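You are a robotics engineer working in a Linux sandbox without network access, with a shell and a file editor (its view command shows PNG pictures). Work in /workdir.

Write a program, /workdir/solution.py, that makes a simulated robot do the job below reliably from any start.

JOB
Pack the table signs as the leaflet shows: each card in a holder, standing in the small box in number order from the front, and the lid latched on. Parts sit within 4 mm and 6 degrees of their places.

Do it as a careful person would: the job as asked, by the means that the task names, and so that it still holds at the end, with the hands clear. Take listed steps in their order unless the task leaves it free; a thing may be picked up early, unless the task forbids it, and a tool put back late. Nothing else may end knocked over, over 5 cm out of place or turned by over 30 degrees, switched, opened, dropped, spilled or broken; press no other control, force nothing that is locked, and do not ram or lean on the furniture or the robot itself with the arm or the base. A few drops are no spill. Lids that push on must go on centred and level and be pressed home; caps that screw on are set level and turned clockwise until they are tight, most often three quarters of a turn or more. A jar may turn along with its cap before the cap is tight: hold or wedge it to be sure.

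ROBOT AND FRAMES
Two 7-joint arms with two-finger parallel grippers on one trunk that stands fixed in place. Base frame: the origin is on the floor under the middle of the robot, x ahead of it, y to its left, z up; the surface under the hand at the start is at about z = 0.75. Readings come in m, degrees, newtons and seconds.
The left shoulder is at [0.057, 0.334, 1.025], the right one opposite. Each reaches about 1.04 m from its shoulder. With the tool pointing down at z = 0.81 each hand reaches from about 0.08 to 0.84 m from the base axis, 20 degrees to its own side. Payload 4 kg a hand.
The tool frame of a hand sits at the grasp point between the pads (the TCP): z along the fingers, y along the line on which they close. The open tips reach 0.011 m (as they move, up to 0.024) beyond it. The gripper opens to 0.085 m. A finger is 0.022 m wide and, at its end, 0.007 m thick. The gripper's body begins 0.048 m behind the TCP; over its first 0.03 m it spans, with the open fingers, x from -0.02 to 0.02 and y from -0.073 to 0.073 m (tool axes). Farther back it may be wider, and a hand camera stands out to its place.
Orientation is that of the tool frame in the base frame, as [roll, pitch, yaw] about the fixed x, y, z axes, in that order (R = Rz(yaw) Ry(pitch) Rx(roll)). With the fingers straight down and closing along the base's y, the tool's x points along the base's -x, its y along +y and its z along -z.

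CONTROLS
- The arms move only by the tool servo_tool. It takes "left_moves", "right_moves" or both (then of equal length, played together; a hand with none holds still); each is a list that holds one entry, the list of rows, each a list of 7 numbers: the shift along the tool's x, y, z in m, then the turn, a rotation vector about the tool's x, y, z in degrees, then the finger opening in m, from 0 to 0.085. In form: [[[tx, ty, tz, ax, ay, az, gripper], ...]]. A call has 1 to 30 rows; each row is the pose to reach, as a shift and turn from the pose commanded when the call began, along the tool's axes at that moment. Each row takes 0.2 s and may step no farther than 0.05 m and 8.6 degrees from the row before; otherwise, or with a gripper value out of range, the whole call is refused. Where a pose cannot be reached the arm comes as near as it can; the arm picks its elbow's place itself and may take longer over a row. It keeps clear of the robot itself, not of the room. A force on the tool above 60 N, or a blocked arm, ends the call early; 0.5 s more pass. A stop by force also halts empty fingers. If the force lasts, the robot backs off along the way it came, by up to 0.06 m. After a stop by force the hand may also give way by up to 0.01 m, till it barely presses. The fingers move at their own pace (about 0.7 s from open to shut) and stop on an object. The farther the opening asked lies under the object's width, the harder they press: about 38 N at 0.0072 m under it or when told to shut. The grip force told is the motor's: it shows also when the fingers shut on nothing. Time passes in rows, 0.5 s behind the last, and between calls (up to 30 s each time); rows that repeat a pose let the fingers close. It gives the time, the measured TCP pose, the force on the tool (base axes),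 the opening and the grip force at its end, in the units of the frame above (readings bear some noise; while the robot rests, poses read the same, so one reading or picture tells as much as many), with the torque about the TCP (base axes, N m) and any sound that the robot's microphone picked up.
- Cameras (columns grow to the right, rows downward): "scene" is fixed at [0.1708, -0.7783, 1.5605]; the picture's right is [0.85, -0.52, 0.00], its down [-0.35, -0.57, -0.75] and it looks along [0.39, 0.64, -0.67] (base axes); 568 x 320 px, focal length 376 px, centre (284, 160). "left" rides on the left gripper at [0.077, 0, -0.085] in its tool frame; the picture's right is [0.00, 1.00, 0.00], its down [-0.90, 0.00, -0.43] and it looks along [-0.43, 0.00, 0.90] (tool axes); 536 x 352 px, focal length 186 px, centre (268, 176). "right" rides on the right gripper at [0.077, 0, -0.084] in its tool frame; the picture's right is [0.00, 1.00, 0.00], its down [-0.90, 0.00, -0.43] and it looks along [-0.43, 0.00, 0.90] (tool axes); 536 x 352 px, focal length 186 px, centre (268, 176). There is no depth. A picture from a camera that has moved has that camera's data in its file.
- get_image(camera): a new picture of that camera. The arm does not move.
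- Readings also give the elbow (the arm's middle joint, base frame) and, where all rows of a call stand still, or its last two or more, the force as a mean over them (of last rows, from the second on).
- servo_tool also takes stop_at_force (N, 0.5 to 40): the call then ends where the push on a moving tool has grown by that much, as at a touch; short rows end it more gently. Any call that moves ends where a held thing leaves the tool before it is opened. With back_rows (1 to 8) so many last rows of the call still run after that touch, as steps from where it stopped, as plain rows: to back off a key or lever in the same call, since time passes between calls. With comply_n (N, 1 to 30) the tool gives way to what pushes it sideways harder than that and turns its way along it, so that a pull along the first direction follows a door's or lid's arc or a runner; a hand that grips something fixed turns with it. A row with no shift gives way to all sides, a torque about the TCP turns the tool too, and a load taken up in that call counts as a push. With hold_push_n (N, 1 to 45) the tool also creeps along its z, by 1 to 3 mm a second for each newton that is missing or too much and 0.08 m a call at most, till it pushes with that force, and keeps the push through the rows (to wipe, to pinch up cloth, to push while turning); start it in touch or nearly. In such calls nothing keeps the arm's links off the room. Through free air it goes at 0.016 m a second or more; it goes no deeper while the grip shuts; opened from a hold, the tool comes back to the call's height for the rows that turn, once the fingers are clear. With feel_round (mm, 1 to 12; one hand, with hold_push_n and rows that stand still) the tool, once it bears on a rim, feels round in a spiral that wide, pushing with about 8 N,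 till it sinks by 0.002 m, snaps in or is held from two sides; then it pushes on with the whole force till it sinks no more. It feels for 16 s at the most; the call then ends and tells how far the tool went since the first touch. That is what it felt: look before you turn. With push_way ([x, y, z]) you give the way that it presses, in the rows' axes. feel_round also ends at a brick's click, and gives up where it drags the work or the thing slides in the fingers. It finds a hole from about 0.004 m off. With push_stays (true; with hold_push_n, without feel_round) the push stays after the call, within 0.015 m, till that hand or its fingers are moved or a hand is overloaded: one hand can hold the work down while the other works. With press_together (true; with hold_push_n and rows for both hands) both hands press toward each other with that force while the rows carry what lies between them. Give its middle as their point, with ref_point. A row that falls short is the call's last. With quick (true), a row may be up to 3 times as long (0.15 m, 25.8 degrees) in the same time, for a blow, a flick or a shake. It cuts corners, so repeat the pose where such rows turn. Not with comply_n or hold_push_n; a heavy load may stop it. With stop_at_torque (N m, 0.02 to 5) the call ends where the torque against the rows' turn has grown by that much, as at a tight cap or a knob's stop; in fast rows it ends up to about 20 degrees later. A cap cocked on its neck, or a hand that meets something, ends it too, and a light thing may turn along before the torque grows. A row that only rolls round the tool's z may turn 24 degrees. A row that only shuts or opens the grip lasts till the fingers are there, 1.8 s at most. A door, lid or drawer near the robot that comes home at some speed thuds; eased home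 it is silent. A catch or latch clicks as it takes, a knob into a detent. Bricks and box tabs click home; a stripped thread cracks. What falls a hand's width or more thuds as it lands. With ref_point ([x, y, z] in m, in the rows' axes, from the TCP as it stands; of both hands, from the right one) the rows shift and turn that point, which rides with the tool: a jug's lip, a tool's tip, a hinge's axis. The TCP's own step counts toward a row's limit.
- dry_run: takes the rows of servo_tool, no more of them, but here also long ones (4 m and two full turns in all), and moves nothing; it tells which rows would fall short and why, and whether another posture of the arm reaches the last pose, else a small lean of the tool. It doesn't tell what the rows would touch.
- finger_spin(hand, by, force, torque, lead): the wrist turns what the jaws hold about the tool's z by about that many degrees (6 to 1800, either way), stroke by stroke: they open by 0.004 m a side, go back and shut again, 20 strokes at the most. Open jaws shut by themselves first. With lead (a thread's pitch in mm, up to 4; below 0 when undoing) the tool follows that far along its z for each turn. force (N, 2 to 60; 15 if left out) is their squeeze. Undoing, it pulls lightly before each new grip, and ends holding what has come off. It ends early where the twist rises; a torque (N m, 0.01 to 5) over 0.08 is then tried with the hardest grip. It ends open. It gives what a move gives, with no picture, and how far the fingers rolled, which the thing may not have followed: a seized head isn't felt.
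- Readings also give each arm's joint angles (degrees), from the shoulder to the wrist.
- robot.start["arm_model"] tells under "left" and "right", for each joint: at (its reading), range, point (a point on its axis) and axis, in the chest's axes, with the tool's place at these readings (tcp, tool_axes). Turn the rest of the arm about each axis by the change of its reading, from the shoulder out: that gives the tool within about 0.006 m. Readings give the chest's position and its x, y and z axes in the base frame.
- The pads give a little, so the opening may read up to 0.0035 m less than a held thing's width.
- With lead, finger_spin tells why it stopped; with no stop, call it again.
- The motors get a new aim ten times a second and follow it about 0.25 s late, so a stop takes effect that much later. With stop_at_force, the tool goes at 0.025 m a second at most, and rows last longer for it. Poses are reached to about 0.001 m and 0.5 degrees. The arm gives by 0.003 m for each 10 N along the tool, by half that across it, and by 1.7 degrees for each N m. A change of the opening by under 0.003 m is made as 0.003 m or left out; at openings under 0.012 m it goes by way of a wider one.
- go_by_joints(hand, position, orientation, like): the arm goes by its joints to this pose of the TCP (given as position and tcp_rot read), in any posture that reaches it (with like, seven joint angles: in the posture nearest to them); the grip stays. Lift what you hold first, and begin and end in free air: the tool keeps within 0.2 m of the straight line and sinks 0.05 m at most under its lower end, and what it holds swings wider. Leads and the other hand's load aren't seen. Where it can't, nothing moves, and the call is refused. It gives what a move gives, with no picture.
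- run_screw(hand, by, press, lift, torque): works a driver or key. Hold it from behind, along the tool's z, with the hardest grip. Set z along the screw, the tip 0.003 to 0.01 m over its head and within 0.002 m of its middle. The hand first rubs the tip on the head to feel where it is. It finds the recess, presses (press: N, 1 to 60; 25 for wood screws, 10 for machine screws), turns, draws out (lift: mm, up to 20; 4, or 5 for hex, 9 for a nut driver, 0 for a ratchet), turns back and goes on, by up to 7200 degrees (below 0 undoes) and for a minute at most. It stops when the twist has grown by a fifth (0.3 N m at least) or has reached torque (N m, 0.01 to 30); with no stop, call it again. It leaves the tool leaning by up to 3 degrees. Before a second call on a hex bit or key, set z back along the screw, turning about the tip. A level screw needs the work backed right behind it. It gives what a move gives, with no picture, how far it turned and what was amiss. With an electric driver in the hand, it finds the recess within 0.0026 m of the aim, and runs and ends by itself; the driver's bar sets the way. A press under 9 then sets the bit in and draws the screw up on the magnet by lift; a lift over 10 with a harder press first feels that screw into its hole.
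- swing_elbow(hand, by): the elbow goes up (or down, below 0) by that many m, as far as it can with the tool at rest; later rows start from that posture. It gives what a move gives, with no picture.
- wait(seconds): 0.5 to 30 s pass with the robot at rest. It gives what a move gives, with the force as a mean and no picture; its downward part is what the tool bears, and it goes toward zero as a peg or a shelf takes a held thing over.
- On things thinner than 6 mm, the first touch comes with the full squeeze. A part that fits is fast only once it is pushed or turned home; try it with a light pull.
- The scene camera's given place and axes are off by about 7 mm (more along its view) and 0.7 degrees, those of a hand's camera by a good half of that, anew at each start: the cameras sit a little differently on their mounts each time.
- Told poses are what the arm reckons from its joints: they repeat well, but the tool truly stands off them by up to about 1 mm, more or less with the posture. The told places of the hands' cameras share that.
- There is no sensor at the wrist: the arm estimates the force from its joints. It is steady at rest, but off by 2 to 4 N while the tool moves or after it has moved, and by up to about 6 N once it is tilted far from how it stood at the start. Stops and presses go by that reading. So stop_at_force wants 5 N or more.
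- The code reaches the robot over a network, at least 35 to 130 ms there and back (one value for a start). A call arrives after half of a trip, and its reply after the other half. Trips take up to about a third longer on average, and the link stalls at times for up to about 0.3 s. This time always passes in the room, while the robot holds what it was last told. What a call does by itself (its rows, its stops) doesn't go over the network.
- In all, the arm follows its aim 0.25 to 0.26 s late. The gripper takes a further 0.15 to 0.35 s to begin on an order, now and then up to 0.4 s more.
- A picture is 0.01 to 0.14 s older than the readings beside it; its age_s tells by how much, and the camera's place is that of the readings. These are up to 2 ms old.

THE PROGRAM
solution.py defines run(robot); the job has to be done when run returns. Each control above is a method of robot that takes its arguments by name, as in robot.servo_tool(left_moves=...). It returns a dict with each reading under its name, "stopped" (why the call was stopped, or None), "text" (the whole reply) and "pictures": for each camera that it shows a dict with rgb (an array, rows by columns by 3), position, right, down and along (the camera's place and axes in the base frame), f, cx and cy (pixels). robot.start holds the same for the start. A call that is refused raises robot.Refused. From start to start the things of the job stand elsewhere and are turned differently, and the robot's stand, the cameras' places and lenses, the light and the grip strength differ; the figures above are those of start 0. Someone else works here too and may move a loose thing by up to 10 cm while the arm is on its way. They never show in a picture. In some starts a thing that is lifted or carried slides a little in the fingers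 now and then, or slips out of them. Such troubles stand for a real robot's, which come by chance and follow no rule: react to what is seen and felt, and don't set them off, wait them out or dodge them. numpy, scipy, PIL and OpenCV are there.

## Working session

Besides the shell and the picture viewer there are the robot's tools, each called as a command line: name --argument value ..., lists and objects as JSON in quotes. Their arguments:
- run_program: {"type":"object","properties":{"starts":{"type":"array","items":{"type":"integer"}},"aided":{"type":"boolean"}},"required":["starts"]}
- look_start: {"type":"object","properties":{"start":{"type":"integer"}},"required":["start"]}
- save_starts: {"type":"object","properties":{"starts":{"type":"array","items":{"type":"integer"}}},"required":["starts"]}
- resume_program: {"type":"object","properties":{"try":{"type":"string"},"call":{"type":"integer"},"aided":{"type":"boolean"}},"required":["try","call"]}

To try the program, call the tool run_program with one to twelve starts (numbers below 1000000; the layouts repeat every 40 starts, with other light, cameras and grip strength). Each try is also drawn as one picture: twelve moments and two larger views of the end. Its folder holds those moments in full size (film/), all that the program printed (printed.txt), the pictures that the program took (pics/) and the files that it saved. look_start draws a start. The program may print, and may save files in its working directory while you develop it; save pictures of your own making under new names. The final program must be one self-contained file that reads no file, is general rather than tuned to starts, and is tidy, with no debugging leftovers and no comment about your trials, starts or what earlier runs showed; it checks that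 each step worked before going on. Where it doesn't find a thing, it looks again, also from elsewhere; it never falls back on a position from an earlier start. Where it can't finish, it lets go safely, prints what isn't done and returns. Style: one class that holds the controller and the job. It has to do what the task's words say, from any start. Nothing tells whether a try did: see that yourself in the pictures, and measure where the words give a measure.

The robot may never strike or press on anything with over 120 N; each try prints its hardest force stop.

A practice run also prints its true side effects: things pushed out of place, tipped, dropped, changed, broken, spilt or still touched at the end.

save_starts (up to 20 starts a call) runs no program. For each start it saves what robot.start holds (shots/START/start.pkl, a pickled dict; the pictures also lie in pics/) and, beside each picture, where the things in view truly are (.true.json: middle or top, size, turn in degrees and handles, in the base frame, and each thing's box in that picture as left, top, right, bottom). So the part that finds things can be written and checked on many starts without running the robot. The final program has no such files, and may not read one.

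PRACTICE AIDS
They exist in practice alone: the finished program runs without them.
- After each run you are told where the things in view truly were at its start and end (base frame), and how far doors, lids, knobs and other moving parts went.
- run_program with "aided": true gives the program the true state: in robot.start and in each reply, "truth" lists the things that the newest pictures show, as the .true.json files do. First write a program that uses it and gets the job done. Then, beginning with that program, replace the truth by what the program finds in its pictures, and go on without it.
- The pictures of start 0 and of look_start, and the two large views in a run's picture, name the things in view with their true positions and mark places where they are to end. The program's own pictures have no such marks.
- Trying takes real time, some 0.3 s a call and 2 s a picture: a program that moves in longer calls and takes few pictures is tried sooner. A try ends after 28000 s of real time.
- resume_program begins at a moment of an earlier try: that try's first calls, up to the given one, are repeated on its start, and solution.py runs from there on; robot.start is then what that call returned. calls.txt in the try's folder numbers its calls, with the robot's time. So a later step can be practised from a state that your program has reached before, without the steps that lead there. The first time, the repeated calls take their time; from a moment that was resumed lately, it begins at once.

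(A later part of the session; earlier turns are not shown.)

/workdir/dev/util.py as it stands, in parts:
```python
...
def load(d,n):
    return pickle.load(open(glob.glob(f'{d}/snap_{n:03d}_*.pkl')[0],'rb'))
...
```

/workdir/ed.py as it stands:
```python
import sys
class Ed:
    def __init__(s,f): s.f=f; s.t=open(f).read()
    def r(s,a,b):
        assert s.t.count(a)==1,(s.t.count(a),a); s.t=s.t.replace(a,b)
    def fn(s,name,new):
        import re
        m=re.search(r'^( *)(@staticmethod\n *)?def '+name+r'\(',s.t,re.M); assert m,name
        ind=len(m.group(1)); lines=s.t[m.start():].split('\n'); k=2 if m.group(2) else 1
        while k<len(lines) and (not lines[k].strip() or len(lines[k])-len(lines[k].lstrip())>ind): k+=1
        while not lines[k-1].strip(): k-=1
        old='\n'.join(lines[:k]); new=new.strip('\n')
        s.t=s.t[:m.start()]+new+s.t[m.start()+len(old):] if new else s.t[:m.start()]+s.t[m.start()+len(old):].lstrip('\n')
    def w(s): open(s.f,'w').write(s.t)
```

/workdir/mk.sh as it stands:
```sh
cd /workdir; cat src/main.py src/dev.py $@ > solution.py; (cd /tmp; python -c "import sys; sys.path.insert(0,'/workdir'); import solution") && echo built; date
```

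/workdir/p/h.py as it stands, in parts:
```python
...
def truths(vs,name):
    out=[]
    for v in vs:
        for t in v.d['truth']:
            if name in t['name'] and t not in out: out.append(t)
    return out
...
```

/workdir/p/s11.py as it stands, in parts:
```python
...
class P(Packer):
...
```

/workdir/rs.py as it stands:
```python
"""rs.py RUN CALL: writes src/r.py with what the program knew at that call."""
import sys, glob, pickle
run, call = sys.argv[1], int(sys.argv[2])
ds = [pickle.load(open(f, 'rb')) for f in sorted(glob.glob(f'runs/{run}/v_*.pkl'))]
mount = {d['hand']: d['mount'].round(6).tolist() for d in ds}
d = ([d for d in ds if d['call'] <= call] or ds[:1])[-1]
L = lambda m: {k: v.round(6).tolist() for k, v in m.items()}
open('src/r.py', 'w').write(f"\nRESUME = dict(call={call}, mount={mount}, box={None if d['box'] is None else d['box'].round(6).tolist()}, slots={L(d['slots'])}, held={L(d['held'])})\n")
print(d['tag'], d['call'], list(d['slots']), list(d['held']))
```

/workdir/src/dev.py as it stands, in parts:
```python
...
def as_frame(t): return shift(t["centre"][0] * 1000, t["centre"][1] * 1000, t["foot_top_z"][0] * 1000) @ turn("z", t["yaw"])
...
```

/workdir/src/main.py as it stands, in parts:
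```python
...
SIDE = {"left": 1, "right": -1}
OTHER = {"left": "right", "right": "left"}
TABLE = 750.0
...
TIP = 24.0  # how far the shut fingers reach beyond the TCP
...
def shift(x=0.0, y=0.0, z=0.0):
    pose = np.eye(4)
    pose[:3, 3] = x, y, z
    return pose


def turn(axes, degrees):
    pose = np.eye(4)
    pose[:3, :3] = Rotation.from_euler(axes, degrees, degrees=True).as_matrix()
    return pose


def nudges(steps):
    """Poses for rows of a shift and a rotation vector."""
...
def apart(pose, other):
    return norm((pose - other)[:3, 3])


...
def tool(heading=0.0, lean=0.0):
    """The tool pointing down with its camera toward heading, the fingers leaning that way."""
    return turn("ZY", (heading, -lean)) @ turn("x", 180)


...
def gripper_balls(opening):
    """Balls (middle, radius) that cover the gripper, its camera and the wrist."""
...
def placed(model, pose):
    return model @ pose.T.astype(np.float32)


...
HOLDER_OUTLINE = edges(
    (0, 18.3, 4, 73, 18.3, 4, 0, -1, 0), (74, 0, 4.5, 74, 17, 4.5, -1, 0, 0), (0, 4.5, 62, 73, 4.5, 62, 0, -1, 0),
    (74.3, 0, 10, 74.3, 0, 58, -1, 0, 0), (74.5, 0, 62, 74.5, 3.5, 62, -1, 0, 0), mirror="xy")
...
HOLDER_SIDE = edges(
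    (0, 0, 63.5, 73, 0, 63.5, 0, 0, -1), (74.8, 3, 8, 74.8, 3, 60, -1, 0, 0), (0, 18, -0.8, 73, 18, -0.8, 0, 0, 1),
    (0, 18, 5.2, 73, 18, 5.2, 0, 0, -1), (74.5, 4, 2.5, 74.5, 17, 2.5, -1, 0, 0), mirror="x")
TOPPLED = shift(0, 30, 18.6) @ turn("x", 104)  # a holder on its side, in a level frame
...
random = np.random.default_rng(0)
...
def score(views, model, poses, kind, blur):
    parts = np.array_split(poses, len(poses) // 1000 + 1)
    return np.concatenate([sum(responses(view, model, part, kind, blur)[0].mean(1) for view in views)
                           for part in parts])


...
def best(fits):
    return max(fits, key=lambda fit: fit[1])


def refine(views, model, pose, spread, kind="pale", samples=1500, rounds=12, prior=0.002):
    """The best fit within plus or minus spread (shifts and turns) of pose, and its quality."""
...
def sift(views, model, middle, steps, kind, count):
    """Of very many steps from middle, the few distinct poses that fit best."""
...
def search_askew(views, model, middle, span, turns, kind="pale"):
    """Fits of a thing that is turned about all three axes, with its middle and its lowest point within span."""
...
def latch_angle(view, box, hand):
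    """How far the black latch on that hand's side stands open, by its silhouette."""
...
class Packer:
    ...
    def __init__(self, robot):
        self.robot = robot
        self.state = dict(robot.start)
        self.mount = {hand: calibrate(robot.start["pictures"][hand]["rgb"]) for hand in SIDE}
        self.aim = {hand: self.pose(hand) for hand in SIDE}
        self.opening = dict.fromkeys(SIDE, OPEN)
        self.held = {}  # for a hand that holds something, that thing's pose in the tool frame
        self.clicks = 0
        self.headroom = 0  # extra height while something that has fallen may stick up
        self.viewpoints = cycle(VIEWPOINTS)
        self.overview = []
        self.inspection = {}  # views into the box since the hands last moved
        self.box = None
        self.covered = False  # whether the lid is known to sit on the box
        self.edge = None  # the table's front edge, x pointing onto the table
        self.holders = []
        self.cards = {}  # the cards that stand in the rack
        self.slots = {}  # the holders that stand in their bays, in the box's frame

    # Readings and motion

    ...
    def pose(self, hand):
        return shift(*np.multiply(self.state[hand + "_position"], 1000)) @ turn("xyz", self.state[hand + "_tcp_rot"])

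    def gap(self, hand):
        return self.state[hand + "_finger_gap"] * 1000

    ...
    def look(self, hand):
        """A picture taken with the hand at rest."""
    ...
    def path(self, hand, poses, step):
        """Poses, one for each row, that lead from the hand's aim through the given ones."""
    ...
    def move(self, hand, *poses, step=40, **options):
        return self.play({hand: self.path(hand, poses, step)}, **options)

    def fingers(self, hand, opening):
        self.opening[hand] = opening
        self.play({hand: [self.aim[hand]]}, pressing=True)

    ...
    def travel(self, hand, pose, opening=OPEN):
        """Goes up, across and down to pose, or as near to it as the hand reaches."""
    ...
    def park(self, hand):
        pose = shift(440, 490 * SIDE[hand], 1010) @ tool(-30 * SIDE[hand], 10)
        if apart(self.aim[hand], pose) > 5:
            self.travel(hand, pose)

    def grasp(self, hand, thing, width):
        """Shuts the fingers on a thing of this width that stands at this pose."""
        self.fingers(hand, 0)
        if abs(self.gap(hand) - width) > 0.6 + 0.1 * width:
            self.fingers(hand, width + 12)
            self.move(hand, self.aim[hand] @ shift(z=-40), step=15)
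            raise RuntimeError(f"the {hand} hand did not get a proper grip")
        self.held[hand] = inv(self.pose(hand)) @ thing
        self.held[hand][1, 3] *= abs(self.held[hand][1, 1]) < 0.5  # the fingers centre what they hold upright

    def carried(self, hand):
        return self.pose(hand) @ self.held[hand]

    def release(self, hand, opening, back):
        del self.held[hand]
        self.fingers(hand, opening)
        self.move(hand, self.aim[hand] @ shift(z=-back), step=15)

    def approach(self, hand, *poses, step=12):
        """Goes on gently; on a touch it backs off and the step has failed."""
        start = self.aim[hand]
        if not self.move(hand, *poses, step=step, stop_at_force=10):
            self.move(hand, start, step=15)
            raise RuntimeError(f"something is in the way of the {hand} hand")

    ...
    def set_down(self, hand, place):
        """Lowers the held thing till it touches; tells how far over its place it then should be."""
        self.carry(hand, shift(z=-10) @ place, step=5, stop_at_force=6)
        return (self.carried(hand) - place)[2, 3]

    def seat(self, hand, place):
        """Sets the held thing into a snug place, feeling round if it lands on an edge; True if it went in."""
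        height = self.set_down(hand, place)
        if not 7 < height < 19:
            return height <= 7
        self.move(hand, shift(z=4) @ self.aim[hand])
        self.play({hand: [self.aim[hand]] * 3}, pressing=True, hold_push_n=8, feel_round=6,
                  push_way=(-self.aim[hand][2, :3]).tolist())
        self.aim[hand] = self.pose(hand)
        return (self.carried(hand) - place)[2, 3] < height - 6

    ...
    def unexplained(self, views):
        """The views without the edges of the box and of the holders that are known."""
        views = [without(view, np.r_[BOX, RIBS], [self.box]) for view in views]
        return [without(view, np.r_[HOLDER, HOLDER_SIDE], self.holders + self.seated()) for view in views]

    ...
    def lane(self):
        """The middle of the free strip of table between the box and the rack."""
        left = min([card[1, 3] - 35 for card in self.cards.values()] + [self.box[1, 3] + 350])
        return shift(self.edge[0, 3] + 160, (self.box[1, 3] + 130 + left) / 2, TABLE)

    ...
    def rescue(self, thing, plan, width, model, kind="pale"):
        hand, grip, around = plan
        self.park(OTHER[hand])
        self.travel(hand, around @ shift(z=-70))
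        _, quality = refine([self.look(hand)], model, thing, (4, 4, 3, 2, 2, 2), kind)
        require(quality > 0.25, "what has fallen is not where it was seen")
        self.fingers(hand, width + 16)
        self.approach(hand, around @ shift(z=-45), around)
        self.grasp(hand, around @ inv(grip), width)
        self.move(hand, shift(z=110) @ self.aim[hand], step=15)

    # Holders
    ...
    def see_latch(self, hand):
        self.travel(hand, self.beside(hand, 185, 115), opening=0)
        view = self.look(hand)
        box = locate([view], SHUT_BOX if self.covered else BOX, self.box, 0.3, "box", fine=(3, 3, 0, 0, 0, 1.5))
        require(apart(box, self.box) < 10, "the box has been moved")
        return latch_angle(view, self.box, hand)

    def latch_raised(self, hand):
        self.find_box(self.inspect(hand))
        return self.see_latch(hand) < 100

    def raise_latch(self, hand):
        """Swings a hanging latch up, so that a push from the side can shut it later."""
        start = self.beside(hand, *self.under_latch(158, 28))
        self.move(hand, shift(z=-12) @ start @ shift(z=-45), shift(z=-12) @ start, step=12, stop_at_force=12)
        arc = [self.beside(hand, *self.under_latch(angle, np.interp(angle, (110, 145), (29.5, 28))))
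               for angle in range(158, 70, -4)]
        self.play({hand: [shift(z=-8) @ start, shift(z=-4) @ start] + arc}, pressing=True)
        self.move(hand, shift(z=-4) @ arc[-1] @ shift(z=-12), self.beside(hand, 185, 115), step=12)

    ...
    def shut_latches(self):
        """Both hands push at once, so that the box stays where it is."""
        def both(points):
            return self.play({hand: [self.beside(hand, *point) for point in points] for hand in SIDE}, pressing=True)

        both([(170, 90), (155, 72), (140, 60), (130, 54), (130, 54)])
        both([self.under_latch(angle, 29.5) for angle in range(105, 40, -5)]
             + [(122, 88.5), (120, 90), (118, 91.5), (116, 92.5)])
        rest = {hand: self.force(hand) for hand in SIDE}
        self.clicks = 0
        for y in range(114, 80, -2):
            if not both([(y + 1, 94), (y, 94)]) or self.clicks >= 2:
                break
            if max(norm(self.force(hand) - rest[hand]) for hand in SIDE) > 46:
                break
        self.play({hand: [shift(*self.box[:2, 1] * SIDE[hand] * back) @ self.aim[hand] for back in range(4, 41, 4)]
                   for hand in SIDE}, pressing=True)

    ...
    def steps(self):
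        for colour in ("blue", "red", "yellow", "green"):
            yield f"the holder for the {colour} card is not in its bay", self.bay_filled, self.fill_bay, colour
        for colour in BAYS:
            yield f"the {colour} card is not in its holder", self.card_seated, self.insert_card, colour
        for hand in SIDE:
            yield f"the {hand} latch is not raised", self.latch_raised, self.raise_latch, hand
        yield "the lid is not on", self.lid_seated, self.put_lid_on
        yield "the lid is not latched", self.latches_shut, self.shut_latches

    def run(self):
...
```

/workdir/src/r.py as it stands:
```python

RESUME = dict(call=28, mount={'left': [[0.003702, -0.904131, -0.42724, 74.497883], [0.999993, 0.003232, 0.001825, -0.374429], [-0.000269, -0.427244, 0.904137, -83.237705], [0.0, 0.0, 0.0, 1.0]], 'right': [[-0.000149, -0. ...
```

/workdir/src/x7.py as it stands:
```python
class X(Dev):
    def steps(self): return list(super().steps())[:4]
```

View /workdir/v/a.png

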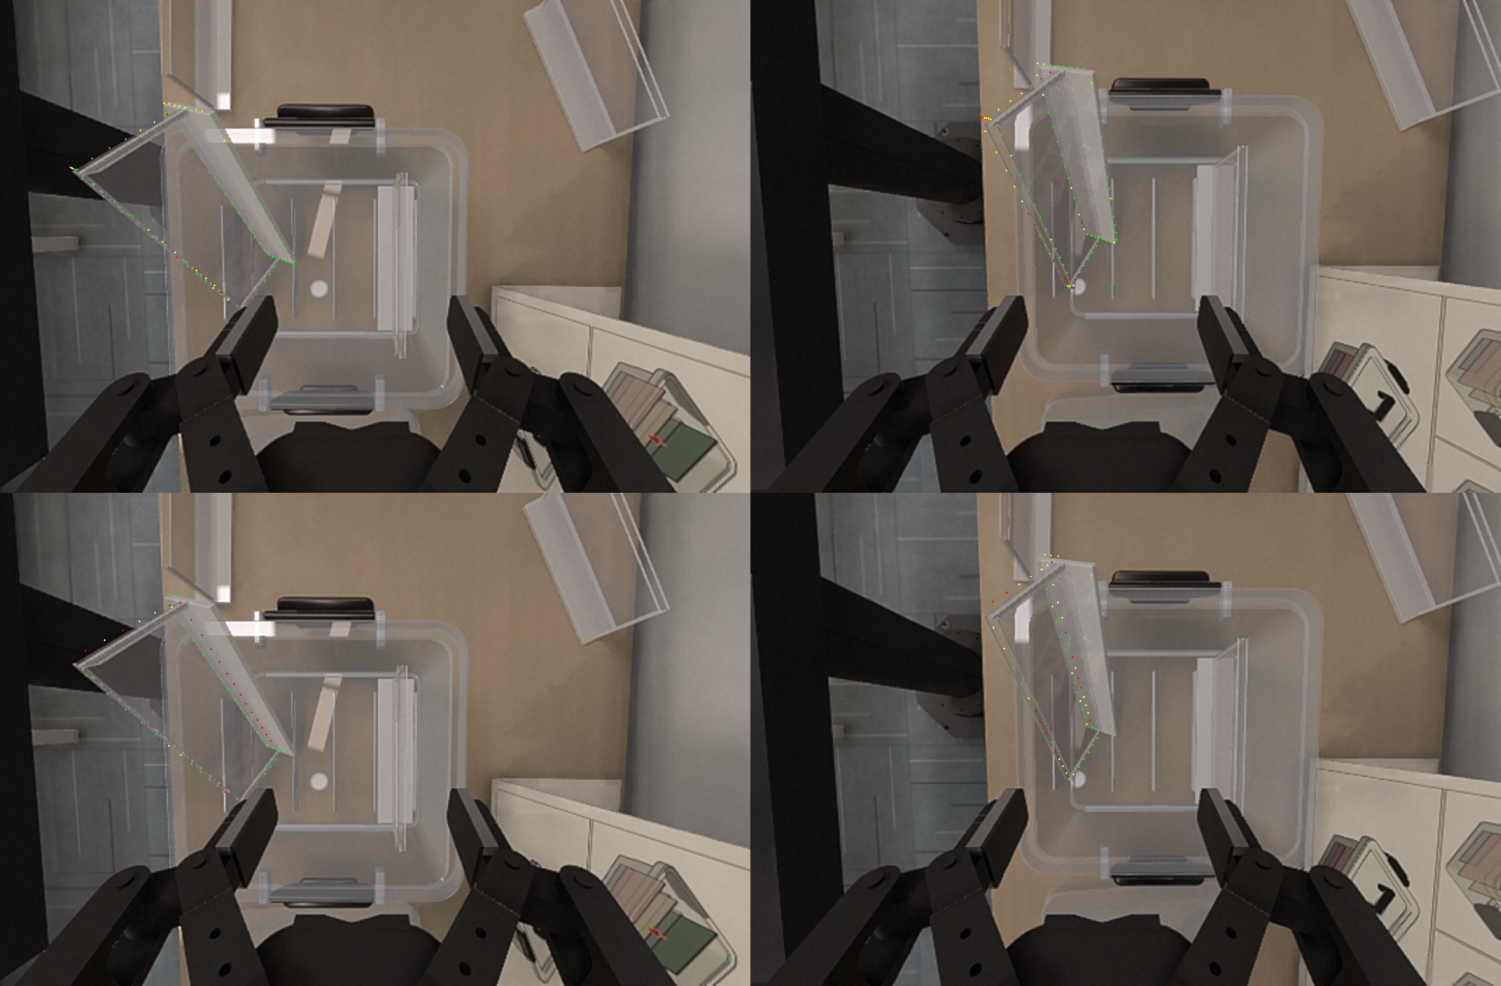

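```bash
cd /workdir/p; cat > s14.py <<'EOF'
import sys; part=int(sys.argv[1]); sys.argv=sys.argv[:1]
from s11 import *
def askew2(views, model, middle, span, turns, kind="pale", N=400000, blur0=3.2, its=6):
    points = model[:, 0, :3]
    corners = points[ConvexHull(points, qhull_options="QJ").vertices]
    centre = corners.mean(0)
    def poses(values):
        rotation = Rotation.from_euler("xyz", values[:, 3:] * turns, degrees=True)
        place = values[:, :3] * span - rotation.apply(centre) * (1, 1, 0)
        place[:, 2] -= (rotation.as_matrix()[:, 2].astype(np.float32) @ corners.T).min(1)
        return np.c_[place, rotation.as_rotvec(degrees=True)]
    values = random.uniform(-1, 1, (N, 6))
    jitter = np.r_[(6,6,3), (6,6,6)] / np.r_[span, turns]
    for k in range(its):
        probes = random.permutation(model)[:24 if k == 0 else 40]
        parts = np.array_split(values, len(values) // 20000 + 1)
        marks = np.concatenate([score(views, probes, middle @ nudges(poses(part)), kind, blur0 if k < 1 else 1.6) for part in parts])
        kept = values[np.argsort(-marks)[:max(8000 >> k, 1000)]]
        values = np.r_[kept, np.clip(np.repeat(kept, 12, 0) + random.normal(size=(12 * len(kept), 6)) * jitter * 0.8 ** k, -1, 1)]
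    ps = sift(views, model, middle, poses(kept), kind, 4)
    ps = [refine(views, model, pose, (25, 7, 7, 12, 6, 6), kind)[0] for pose in ps]
    return [refine(views, model, pose, (8, 4, 8, 6, 5, 3), kind, rounds=20) for pose in ps]
cases='047_start3:14 047_start3:25 047_start4:14 047_start4:25 047_start6:14 051_start6:37 051_start6:14 051_start7:14 051_start7:44 051_start2:33 051_start2:14 051_start1:36'.split()
for c in cases[part::2]:
    run,k=c.split(':'); p=P(run,int(k)); ts=truths(p.overview+p.vs,'holder')
    p.holders=[as_frame(t) for t in ts if t['tilt']<2 and t['centre'][2]<.783]
    t=[t for t in ts if 5<t['tilt']<103 and t['centre'][2]>.77][0]; c3=np.multiply(t['centre'],1000)
    views=p.unexplained(p.overview+p.vs); inbox=norm(c3[:2]-p.box[:2,3])<115
    middle,span=(p.box@shift(z=9),(75,60,6)) if inbox else (p.lane(),(130,130,3))
    on=t['tilt']>80
    args=(views,placed(HOLDER_SIDE,TOPPLED),middle,span,(45,75,180)) if on else (views,HOLDER_OUTLINE,middle@turn('z',90),span,(55,70,35))
    s=f"{c} tilt {t['tilt']} {'box' if inbox else 'lane'}"
    for name,f in (('old',search_askew),('b3',askew2),('b1.6',lambda *a: askew2(*a,blur0=1.6))):
        t0=time.time(); res=[]
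        for rep in range(3):
            h,q=best(f(*args)); h=h@TOPPLED if on else h
            res.append(f"{q:.2f}{'+' if norm((h@(0,0,31,1))[:3]-c3)<9 else '-'}")
        s+=f" | {name} {' '.join(res)} {(time.time()-t0)/3:.0f}s"
    print(s,flush=True)
EOF
(timeout 570 python s14.py 0 > /tmp/o1 & timeout 570 python s14.py 1 > /tmp/o2; wait; cat /tmp/o1 /tmp/o2)
```

```text
047_start3:14 tilt 98 box | old 0.76+ 0.76+ 0.76+ 8s | b3 0.76+ 0.76+ 0.76+ 6s | b1.6 0.76+ 0.76+ 0.76+ 6s
047_start4:14 tilt 95 box | old 0.57+ 0.57+ 0.57+ 7s | b3 0.57+ 0.57+ 0.57+ 7s | b1.6 0.57+ 0.57+ 0.57+ 7s
047_start6:14 tilt 40 box | old 0.64+ 0.64+ 0.64+ 9s | b3 0.64+ 0.64+ 0.64+ 8s | b1.6 0.63+ 0.63+ 0.64+ 7s
051_start6:14 tilt 45 box | old 0.63+ 0.63+ 0.63+ 9s | b3 0.62+ 0.62+ 0.63+ 7s | b1.6 0.62+ 0.62+ 0.62+ 7s
051_start7:44 tilt 44 box | old 0.65+ 0.65+ 0.65+ 8s | b3 0.65+ 0.65+ 0.65+ 6s | b1.6 0.65+ 0.65+ 0.65+ 7s
051_start2:14 tilt 63 lane | old 0.54+ 0.54+ 0.54+ 9s | b3 0.54+ 0.54+ 0.54+ 7s | b1.6 0.54+ 0.54+ 0.54+ 7s
047_start3:25 tilt 100 box | old 0.77+ 0.77+ 0.77+ 8s | b3 0.77+ 0.77+ 0.77+ 7s | b1.6 0.77+ 0.77+ 0.77+ 6s
047_start4:25 tilt 100 box | old 0.73+ 0.73+ 0.73+ 7s | b3 0.73+ 0.73+ 0.73+ 6s | b1.6 0.73+ 0.73+ 0.73+ 7s
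051_start6:37 tilt 56 box | old 0.30- 0.29- 0.26- 9s | b3 0.30- 0.30- 0.30- 9s | b1.6 0.30- 0.30- 0.28- 8s
051_start7:14 tilt 51 box | old 0.60+ 0.54+ 0.60+ 10s | b3 0.60+ 0.60+ 0.60+ 8s | b1.6 0.60+ 0.60+ 0.60+ 7s
051_start2:33 tilt 17 box | old 0.60+ 0.60+ 0.60+ 9s | b3 0.60+ 0.60+ 0.60+ 7s | b1.6 0.60+ 0.60+ 0.60+ 6s
051_start1:36 tilt 51 lane | old 0.48+ 0.48+ 0.48+ 8s | b3 0.48+ 0.48+ 0.48+ 7s | b1.6 0.48+ 0.48+ 0.48+ 6s
```

```bash
cd /workdir; cat > /tmp/e1.py <<'EOF'
import sys; sys.path.insert(0,'/workdir')
from ed import Ed
e=Ed('/workdir/src/main.py')
e.r('''((self.box @ shift(z=9), (75, 60, 6)), (self.lane(), (130, 130, 3)))''','''((self.box @ shift(z=14), (80, 60, 11)), (self.lane() @ shift(z=5), (130, 130, 6)))''')
e.r('''            leaning += search_askew(views, HOLDER_OUTLINE, middle @ turn("z", 90), span, (55, 70, 35))
''','''            leaning += search_askew(views, HOLDER_OUTLINE, middle, span, (55, 70, 35), 90)
''')
e.r('''def search_askew(views, model, middle, span, turns, kind="pale"):''','''def search_askew(views, model, middle, span, turns, heading=0, kind="pale"):''')
e.r('''random.uniform(-1, 1, (1000000, 3)) * turns, degrees=True)''','''random.uniform(-1, 1, (1000000, 3)) * turns + (0, 0, heading), degrees=True)''')
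e.r('''    middles = np.abs(relative[..., :3, :3] @ balls[:, :3].T + relative[..., :3, 3:])
    return (norm(np.maximum(middles - sizes[..., None], 0), axis=-2) - balls[:, 3]).min()
''','''    beyond = np.abs(relative[..., :3, :3] @ balls[:, :3].T + relative[..., :3, 3:]) - sizes[..., None]
    return (norm(np.maximum(beyond, 0), axis=-2) + np.minimum(beyond.max(-2), 0) - balls[:, 3]).min()
''')
e.r('''gripper_balls(width + 16), []''','''gripper_balls(width + 14), []''')
e.r('''self.fingers(hand, width + 16)''','''self.fingers(hand, width + 14)''')
e.r('''shift(z=10) @ turn("x", roll) @ shift(z=-10)''','''shift(z=14) @ turn("x", roll) @ shift(z=-14)''')
e.r('''                if room > -3:''','''                if room > -8:''')
e.w()
EOF
python /tmp/e1.py; awk 'length>120{print FILENAME": "FNR}' src/main.py; cd p; (python s11.py 051_start2:33 > /tmp/o1 &  python s11.py 051_start6:37 > /tmp/o2; wait; cat /tmp/o1 /tmp/o2); cd ..; python rs.py 051_start2 85; sh mk.sh src/r.py src/x7.py
```

```text
051_start2:33 ['blue'] {(-63, 1, 39): 17, (-34, 184, 11): 104, (63, 0, 35): 0, (213, 234, 31): 0} lane [ 21.4 233.7]
   -> ['[213. 236.  31.] tilt 0', '[-36. 185.   9.] tilt 101', '[-62.   1.  39.] tilt 18'] ['blue'] missing 0 36
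   rescue [-62.   1.  39.] tilt 18 right [-66.4   0.9  73.6  11.6  -0.6  89.5] grip [ 0.  0. 67. -0.  0.  0.] spot [590.3 120.8 817.   -0.   -0.   88.9]
    1
051_start6:37 ['blue'] {(-118, 223, 31): 0, (62, 0, 35): 0, (-69, 28, 84): 56, (235, 184, 31): 0} lane [-15.2 223.4]
   -> ['[234. 185.  31.] tilt 0', '[-119.  225.   31.] tilt 0', '[-69.  30.  85.] tilt 56'] ['blue'] missing 0 35
   rescue [-69.  30.  85.] tilt 56 right [-83.9  22.7 128.9 -14.1 -50.4  87.4] grip [30.  0. 67. -0.  0.  0.] spot [530.2  84.8 817.   -0.    0.   89.7]
    1
enter_bay 85 ['blue'] []
built
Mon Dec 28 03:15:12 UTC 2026
```

resume_program --try "051_start2" --call 85 --aided true

```text
start 2: the program ran to its end; ended at 457 s after 118 calls; force stops 0; side effects: none; picture: runs/052_start2/film.png
truly, at the start (base frame, m): small clear box middle [0.561, -0.097, 0.797], turned -107.0 degrees; lid with the black handle middle [0.553, -0.414, 0.769], turned -50.0 degrees; acrylic sign holder middle [0.447, 0.132, 0.781], turned -84.0 degrees; red table card middle [0.511, 0.315, 0.791], turned 5.0 degrees; acrylic sign holder middle [0.53, 0.139, 0.781], turned -89.0 degrees; yellow table card middle [0.516, 0.256, 0.791], turned 5.0 degrees; acrylic sign holder middle [0.606, 0.132, 0.781], turned -86.0 degrees; green table card middle [0.508, 0.345, 0.791], turned 5.0 degrees; acrylic sign holder middle [0.752, 0.118, 0.781], turned -86.0 degrees; blue table card middle [0.514, 0.282, 0.791], turned 5.0 degrees; card rack middle [0.512, 0.299, 0.76], turned 5.0 degrees; right latch of the small box middle [0.528, -0.205, 0.81], turned to 158.0 degrees (shut 0.0, open 158.0); marker pack middle [0.515, 0.435, 0.759], turned -3.0 degrees; left latch of the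 small box middle [0.595, 0.012, 0.81], turned to 158.0 degrees (shut 0.0, open 158.0); red timer middle [0.665, 0.435, 0.759], turned -95.0 degrees; brown kit box inner wall middle [0.59, 0.531, 0.751], turned to -0.0 degrees (shut 90.0, open 0.0)
truly, at the end (base frame, m): small clear box middle [0.516, -0.121, 0.797], turned -93.0 degrees; lid with the black handle middle [0.553, -0.414, 0.769], turned -50.0 degrees; acrylic sign holder middle [0.455, -0.118, 0.785], turned -93.0 degrees; red table card middle [0.511, 0.315, 0.791], turned 5.0 degrees; acrylic sign holder middle [0.536, -0.122, 0.785], turned 87.0 degrees; yellow table card middle [0.516, 0.256, 0.791], turned 5.0 degrees; acrylic sign holder middle [0.577, -0.123, 0.785], turned -93.0 degrees; green table card middle [0.508, 0.345, 0.791], turned 5.0 degrees; acrylic sign holder middle [0.496, -0.119, 0.785], turned -92.0 degrees; blue table card middle [0.514, 0.282, 0.791], turned 5.0 degrees; marker pack middle [0.515, 0.435, 0.759], turned -3.0 degrees; brown kit box left front ear middle [0.467, 0.591, 0.751], turned to -0.0 degrees (shut 90.0, open 0.0); brown kit box inner wall middle [0.59, 0.531, 0.751], turned to -0.0 degrees (shut 90.0, open 0.0); brown kit box wall top middle [0.59, 0.56, 0.751], turned to -0.0 degrees (shut 90.0, open 0.0); brown kit box front wall middle [0.59, 0.59, 0.751], turned to -0.0 degrees (shut 90.0, open 0.0); card rack middle [0.512, 0.299, 0.76], turned 5.0 degrees
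truly, parts that move: right latch of the small box turns from 0 (shut) to 158 (open) degrees: 158 at the start, 157.6 to 158 on the way, 157.6 at the end; left latch of the small box turns from 0 (shut) to 158 (open) degrees: 158 at the start, 9.9 to 158 on the way, 9.9 at the end; brown kit box inner wall turns from 90 (shut) to 0 (open) degrees: -0 at the start, -0 to -0 on the way, -0 at the end; brown kit box left front ear turns from 90 (shut) to 0 (open) degrees: -0 at the start, -0 to -0 on the way, -0 at the end; brown kit box wall top turns from 90 (shut) to 0 (open) degrees: -0 at the start, -0 to -0 on the way, -0 at the end; brown kit box front wall turns from 90 (shut) to 0 (open) degrees: -0 at the start, -0 to -0 on the way, -0 at the end
  (call 89, picture 0)
  rescue [-61.7   1.4  39.8] [-18.1  -1.   88.3] right [ 468.7 -110.   824.2   11.9   -1.    88.4] call 102 picture 6
  MISS approach right [-0.4  1.8 -3.7  0.   0.1 -0. ] [ 468.7 -110.   824.2   11.9   -1.    88.4] [ -0.  51. -43.  88.  27.  64.  40.] call 107
  MISS grasp right [ 0.4 -2.1  4.   0.1  0.1 -0. ] [ 479.4 -111.6  866.5   11.9   -1.1   88.4] [ -1.  48. -45.  85.  25.  69.  42.] call 111
Trouble: the right hand did not get a proper grip.
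  (call 111, picture 7)
  rescue [-18.1 183.2   8.4] [100.9   0.5 -85.7] right [523.9  74.4 794.   10.9   0.5 -85.8] call 150 picture 20
  (call 169, picture 23)
The signs are packed and the lid is latched.
t 456.6 calls 203 pictures 34
```

```bash
cd /workdir; grep "shut\|call " runs/052_start2/log.txt | cut -c1-140 | head -20; cat > p/lt.py <<'EOF'
import sys,glob,pickle
last=None
for f in sorted(glob.glob(f'/workdir/runs/{sys.argv[1]}/v_*.pkl')):
    d=pickle.load(open(f,'rb'))
    s=[(t['name'][:12],t.get('now'),[round(c*1000) for c in t['centre']] if 'latch' not in t['name'] else '', t.get('tilt')) for t in d['truth'] if any(k in t['name'] for k in sys.argv[2:])]
    if s and s!=last: print(f.split('/')[-1],d['call'],s); last=s
EOF
python p/lt.py 052_start2 "left latch" "small clear"
```

```text
SURVEY call 89 t 201.3 picture 1
    shut right 13.6 call 108
SURVEY call 111 t 266.1 picture 8
    shut right 7.2 call 136
    call 143 t 351.8 set_down [] stopped in row 25 (right hand): the force on the tool changed by as mu
    shut right 4.8 call 156
    call 161 t 389.1 set_down [] stopped in row 9 (right hand): the force on the tool changed by as muc
SURVEY call 169 t 399.4 picture 24
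    shut right 7.2 call 188
    call 195 t 446.2 set_down [] stopped in row 26 (right hand): the force on the tool changed by as mu
v_001_survey.pkl 91 [('small clear ', None, [535, -113, 797], 0)]
v_003_survey.pkl 95 [('small clear ', None, [535, -113, 797], 0), ('left latch o', 157.7, '', None)]
v_008_survey.pkl 114 [('small clear ', None, [516, -111, 797], 0)]
v_010_survey.pkl 118 [('small clear ', None, [516, -111, 797], 0), ('left latch o', 157.7, '', None)]
v_019_bay_filled.pkl 148 [('small clear ', None, [516, -111, 797], 0), ('left latch o', 157.6, '', None)]
v_022_bay_filled.pkl 167 [('small clear ', None, [516, -121, 797], 0), ('left latch o', 9.9, '', None)]
v_024_survey.pkl 171 [('small clear ', None, [516, -121, 797], 0)]
v_026_survey.pkl 175 [('small clear ', None, [516, -121, 797], 0), ('left latch o', 9.9, '', None)]
```

```bash
cd /workdir; cat > /tmp/e1.py <<'EOF'
import sys; sys.path.insert(0,'/workdir')
from ed import Ed
e=Ed('/workdir/src/main.py')
e.r('''        self.move(hand, shift(z=110) @ self.aim[hand], step=15)
''','''        aside = np.clip((self.lane() - thing)[1, 3], -35, 35) * (apart(thing, self.box) > 140)
        self.move(hand, *(shift(0, aside, z) @ self.aim[hand] for z in (20, 110)), step=15)
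''')
e.r('''        self.clicks = 0
        self.headroom''','''        self.origin = {}  # and where that thing was taken
        self.clicks = 0
        self.headroom''')
e.r('''  # the holders that stand in their bays, in the box's frame
''','''  # the holders that stand in their bays, in the box's frame
        self.latches = {}  # how far the latch on each hand's side stands open
''')
e.r('''        self.held[hand] = inv(self.pose(hand)) @ thing
''','''        self.origin[hand] = thing
        self.held[hand] = inv(self.pose(hand)) @ thing
''')
e.r('''    def seat(self, hand, place):''','''    def put_back(self, hand):
        """Lowers the held thing where it was taken, till it touches, and leaves it there."""
        place = self.origin[hand]
        self.park(OTHER[hand])
        self.travel(hand, shift(z=40) @ place @ inv(self.held[hand]))
        self.set_down(hand, shift(z=TABLE - place[2, 3]) @ place)
        self.release(hand, self.gap(hand) + 12, 40)

    def seat(self, hand, place):''')
e.r('''        return latch_angle(view, self.box, hand)
''','''        self.latches[hand] = latch_angle(view, self.box, hand)
        return self.latches[hand]
''')
e.r('''        return self.see_latch(hand) < 100

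''','''        return 36 < self.see_latch(hand) < 100

    def set_latch(self, hand):
        """Brings a latch to where it is clear of the lid and can be pushed shut."""
        if self.latches[hand] >= 100:
            return self.raise_latch(hand)
        inside, outside = (self.box @ shift(0, y * SIDE[hand], 98) @ tool(-90 * SIDE[hand]) @ shift(z=-TIP)
                           for y in (70, 118))
        self.travel(hand, shift(z=25) @ inside, opening=0)
        self.approach(hand, inside, outside, step=5)

''')
e.r('''        """Swings a hanging latch up, so that a push from the side can shut it later."""''','''        """Swings a hanging latch up on the fingertips."""''')
e.r('''        both([(170, 90), (155, 72)''','''        for hand in SIDE:
            if self.latches[hand] >= 100:
                self.raise_latch(hand)
        both([(170, 90), (155, 72)''')
e.r('''self.latch_raised, self.raise_latch, hand''','''self.latch_raised, self.set_latch, hand''')
e.r('''        for hand in SIDE:
            self.park(hand)


def run''','''        for finish, hand in [(self.put_back, hand) for hand in self.held] + [(self.park, hand) for hand in SIDE]:
            try:
                finish(hand)
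            except (RuntimeError, self.robot.Refused) as trouble:
                print(f"Trouble: {trouble}.")


def run''')
e.w()
EOF
python /tmp/e1.py; awk 'length>120{print FILENAME": "FNR}' src/main.py
cat > src/x8.py <<'EOF'
class X(Dev):
    """Drops each card once, somewhere on its way."""
    dropped = ()
    def steps(self): return list(super().steps())[:8]
    def play(self, paths, pressing=False, **options):
        hand = next(iter(self.held), None)
        if hand in paths and len(self.held) == 1 and self.gap(hand) < 3 and self.colour not in self.dropped and not options and not pressing:
            rng = np.random.default_rng(int(self.box[0, 3] / 7) + 17 * len(self.dropped))
            if not hasattr(self, "left"): self.left = rng.uniform(*RANGE)
            rows = paths[hand]
            for k, (a, b) in enumerate(zip([self.aim[hand]] + rows, rows)):
                self.left -= apart(a, b)
                if self.left < 0:
                    del self.left
                    self.dropped += (self.colour,)
                    super().play({hand: rows[:k + 1]})
                    at = self.carried(hand)
                    self.release(hand, 6, 2)
                    self.travel(hand, shift(at[0, 3] - 40, at[1, 3], 1010) @ tool(-30 * SIDE[hand], 20))
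                    self.look(hand)
                    rel = lambda p: (inv(self.box) @ p)[:3].round().tolist()
                    print("DROP", self.colour, rel(at[:, 3]), "call", self.calls, "picture", self.count, [(rel(np.r_[np.multiply(t["centre"], 1000), 1]), t["tilt"], round(t["yaw"])) for t in self.state["truth"] if self.colour + " table" in t["name"]])
                    raise RuntimeError("dropped")
        return super().play(paths, pressing, **options)
    def insert_card(self, colour):
        self.colour = colour
        return super().insert_card(colour)
    colour = None
RANGE = (10, 750)
EOF
python rs.py 052_start2 203; cat > src/x9.py <<'EOF'
class X(Dev):
    def steps(self): return list(super().steps())[8:]
EOF
sh mk.sh src/r.py src/x9.py
```

```text
bay_filled 202 ['blue', 'red', 'yellow'] []
built
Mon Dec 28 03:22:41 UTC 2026
```

resume_program --try "052_start2" --call 203 --aided true

```text
start 2: the program ran to its end; ended at 637 s after 102 calls; force stops 0; side effects: none; picture: runs/053_start2/film.png
truly, at the start (base frame, m): small clear box middle [0.561, -0.097, 0.797], turned -107.0 degrees; lid with the black handle middle [0.553, -0.414, 0.769], turned -50.0 degrees; acrylic sign holder middle [0.447, 0.132, 0.781], turned -84.0 degrees; red table card middle [0.511, 0.315, 0.791], turned 5.0 degrees; acrylic sign holder middle [0.53, 0.139, 0.781], turned -89.0 degrees; yellow table card middle [0.516, 0.256, 0.791], turned 5.0 degrees; acrylic sign holder middle [0.606, 0.132, 0.781], turned -86.0 degrees; green table card middle [0.508, 0.345, 0.791], turned 5.0 degrees; acrylic sign holder middle [0.752, 0.118, 0.781], turned -86.0 degrees; blue table card middle [0.514, 0.282, 0.791], turned 5.0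 degrees; card rack middle [0.512, 0.299, 0.76], turned 5.0 degrees; right latch of the small box middle [0.528, -0.205, 0.81], turned to 158.0 degrees (shut 0.0, open 158.0); marker pack middle [0.515, 0.435, 0.759], turned -3.0 degrees; left latch of the small box middle [0.595, 0.012, 0.81], turned to 158.0 degrees (shut 0.0, open 158.0); red timer middle [0.665, 0.435, 0.759], turned -95.0 degrees; brown kit box inner wall middle [0.59, 0.531, 0.751], turned to -0.0 degrees (shut 90.0, open 0.0)
truly, at the end (base frame, m): small clear box middle [0.517, -0.121, 0.797], turned -93.0 degrees; lid with the black handle middle [0.518, -0.121, 0.85], turned 89.0 degrees; acrylic sign holder middle [0.456, -0.12, 0.785], turned -92.0 degrees; red table card middle [0.511, 0.315, 0.791], turned 5.0 degrees; acrylic sign holder middle [0.537, -0.123, 0.785], turned 87.0 degrees; yellow table card middle [0.516, 0.256, 0.791], turned 5.0 degrees; acrylic sign holder middle [0.578, -0.125, 0.785], turned -93.0 degrees; green table card middle [0.508, 0.345, 0.791], turned 5.0 degrees; acrylic sign holder middle [0.496, -0.121, 0.785], turned -92.0 degrees; blue table card middle [0.514, 0.282, 0.791], turned 5.0 degrees; marker pack middle [0.515, 0.435, 0.759], turned -3.0 degrees; brown kit box left front ear middle [0.467, 0.591, 0.751], turned to -0.0 degrees (shut 90.0, open 0.0); brown kit box inner wall middle [0.59, 0.531, 0.751], turned to -0.0 degrees (shut 90.0, open 0.0); brown kit box front wall middle [0.59, 0.59, 0.751], turned to -0.0 degrees (shut 90.0, open 0.0); right latch of the small box middle [0.512, -0.228, 0.84], turned to 0.0 degrees (shut 0.0, open 158.0); card rack middle [0.512, 0.299, 0.76], turned 5.0 degrees
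truly, parts that move: right latch of the small box turns from 0 (shut) to 158 (open) degrees: 158 at the start, -0 to 158 on the way, 0 at the end; left latch of the small box turns from 0 (shut) to 158 (open) degrees: 158 at the start, -0 to 158 on the way, 0 at the end; brown kit box inner wall turns from 90 (shut) to 0 (open) degrees: -0 at the start, -0 to -0 on the way, -0 at the end; brown kit box left front ear turns from 90 (shut) to 0 (open) degrees: -0 at the start, -0 to -0 on the way, -0 at the end; brown kit box wall top turns from 90 (shut) to 0 (open) degrees: -0 at the start, -0 to -0 on the way, -0 at the end; brown kit box front wall turns from 90 (shut) to 0 (open) degrees: -0 at the start, -0 to -0 on the way, -0 at the end
  (call 207, picture 0)
The signs are packed and the lid is latched.
t 636.6 calls 305 pictures 30
```

```bash
cd /workdir; grep latch runs/053_start2/log.txt; sh mk.sh src/x8.py
```

```text
  8 latch_raised  BOX       pale   q 0.87 step [-0.   0.  -0.3  0.   0.   0. ] err [ 0.7  0.8 -0.3] yaw 0.1 tilt 0
  9 see_latch     BOX       pale   q 0.75 step [ 0. -0.  0.  0.  0.  0.] err [ 0.4 -0.  -0.3] yaw 0.1 tilt 0
  9 latch left 8 true [9.9]
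 11 latch_raised  BOX       pale   q 0.88 step [ 0.  -0.  -0.3  0.   0.   0. ] err [ 0.6  0.7 -0.3] yaw 0.1 tilt 0
 12 see_latch     BOX       pale   q 0.76 step [ 0.  -0.   0.   0.   0.  -0.1] err [ 0.5 -0.1 -0.3] yaw 0.1 tilt 0
 12 latch left 68 true [68.3]
 14 latch_raised  BOX       pale   q 0.86 step [-0.  0.  0.  0.  0. -0.] err [-0.3  0.2  0. ] yaw 0.2 tilt 0
 15 see_latch     BOX       pale   q 0.74 step [-0.   0.1  0.   0.   0.   0. ] err [-0.7  1.4  0. ] yaw 0.3 tilt 0
 15 latch right 158 true [157.6]
 17 latch_raised  BOX       pale   q 0.85 step [-0.  -0.1 -0.   0.   0.  -0. ] err [-1.1 -0.3 -0. ] yaw 0.3 tilt 0
 18 see_latch     BOX       pale   q 0.76 step [ 0.  -0.1  0.   0.   0.   0. ] err [-1.2 -0.2 -0. ] yaw 0.3 tilt 0
 18 latch right 62 true [65.0]
 25 see_latch     SHUT_BOX  pale   q 0.80 step [-0.   0.   0.   0.   0.  -0.1] err [-1.1 -0.2  0. ] yaw 0.9 tilt 0
 25 latch right 64 true [65.0]
 26 see_latch     SHUT_BOX  pale   q 0.84 step [-0.  0.  0.  0.  0. -0.] err [-0.3 -0.3  0. ] yaw 0.6 tilt 0
 26 latch left 72 true [68.3]
    call 287 t 606.3 shut_latches ['heard: click'] 
    call 289 t 608.4 shut_latches ['heard: click'] 
 29 see_latch     SHUT_BOX  pale   q 0.80 step [-0.  0.  0.  0.  0.  0.] err [0.6 0.7 0. ] yaw 1.8 tilt 0
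 29 latch right 0 true [0.0]
 30 see_latch     SHUT_BOX  pale   q 0.82 step [0. 0. 0. 0. 0. 0.] err [ 0.9 -0.1  0. ] yaw 1.4 tilt 0
 30 latch left 0 true [0.0]
built
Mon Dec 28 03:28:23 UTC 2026
```

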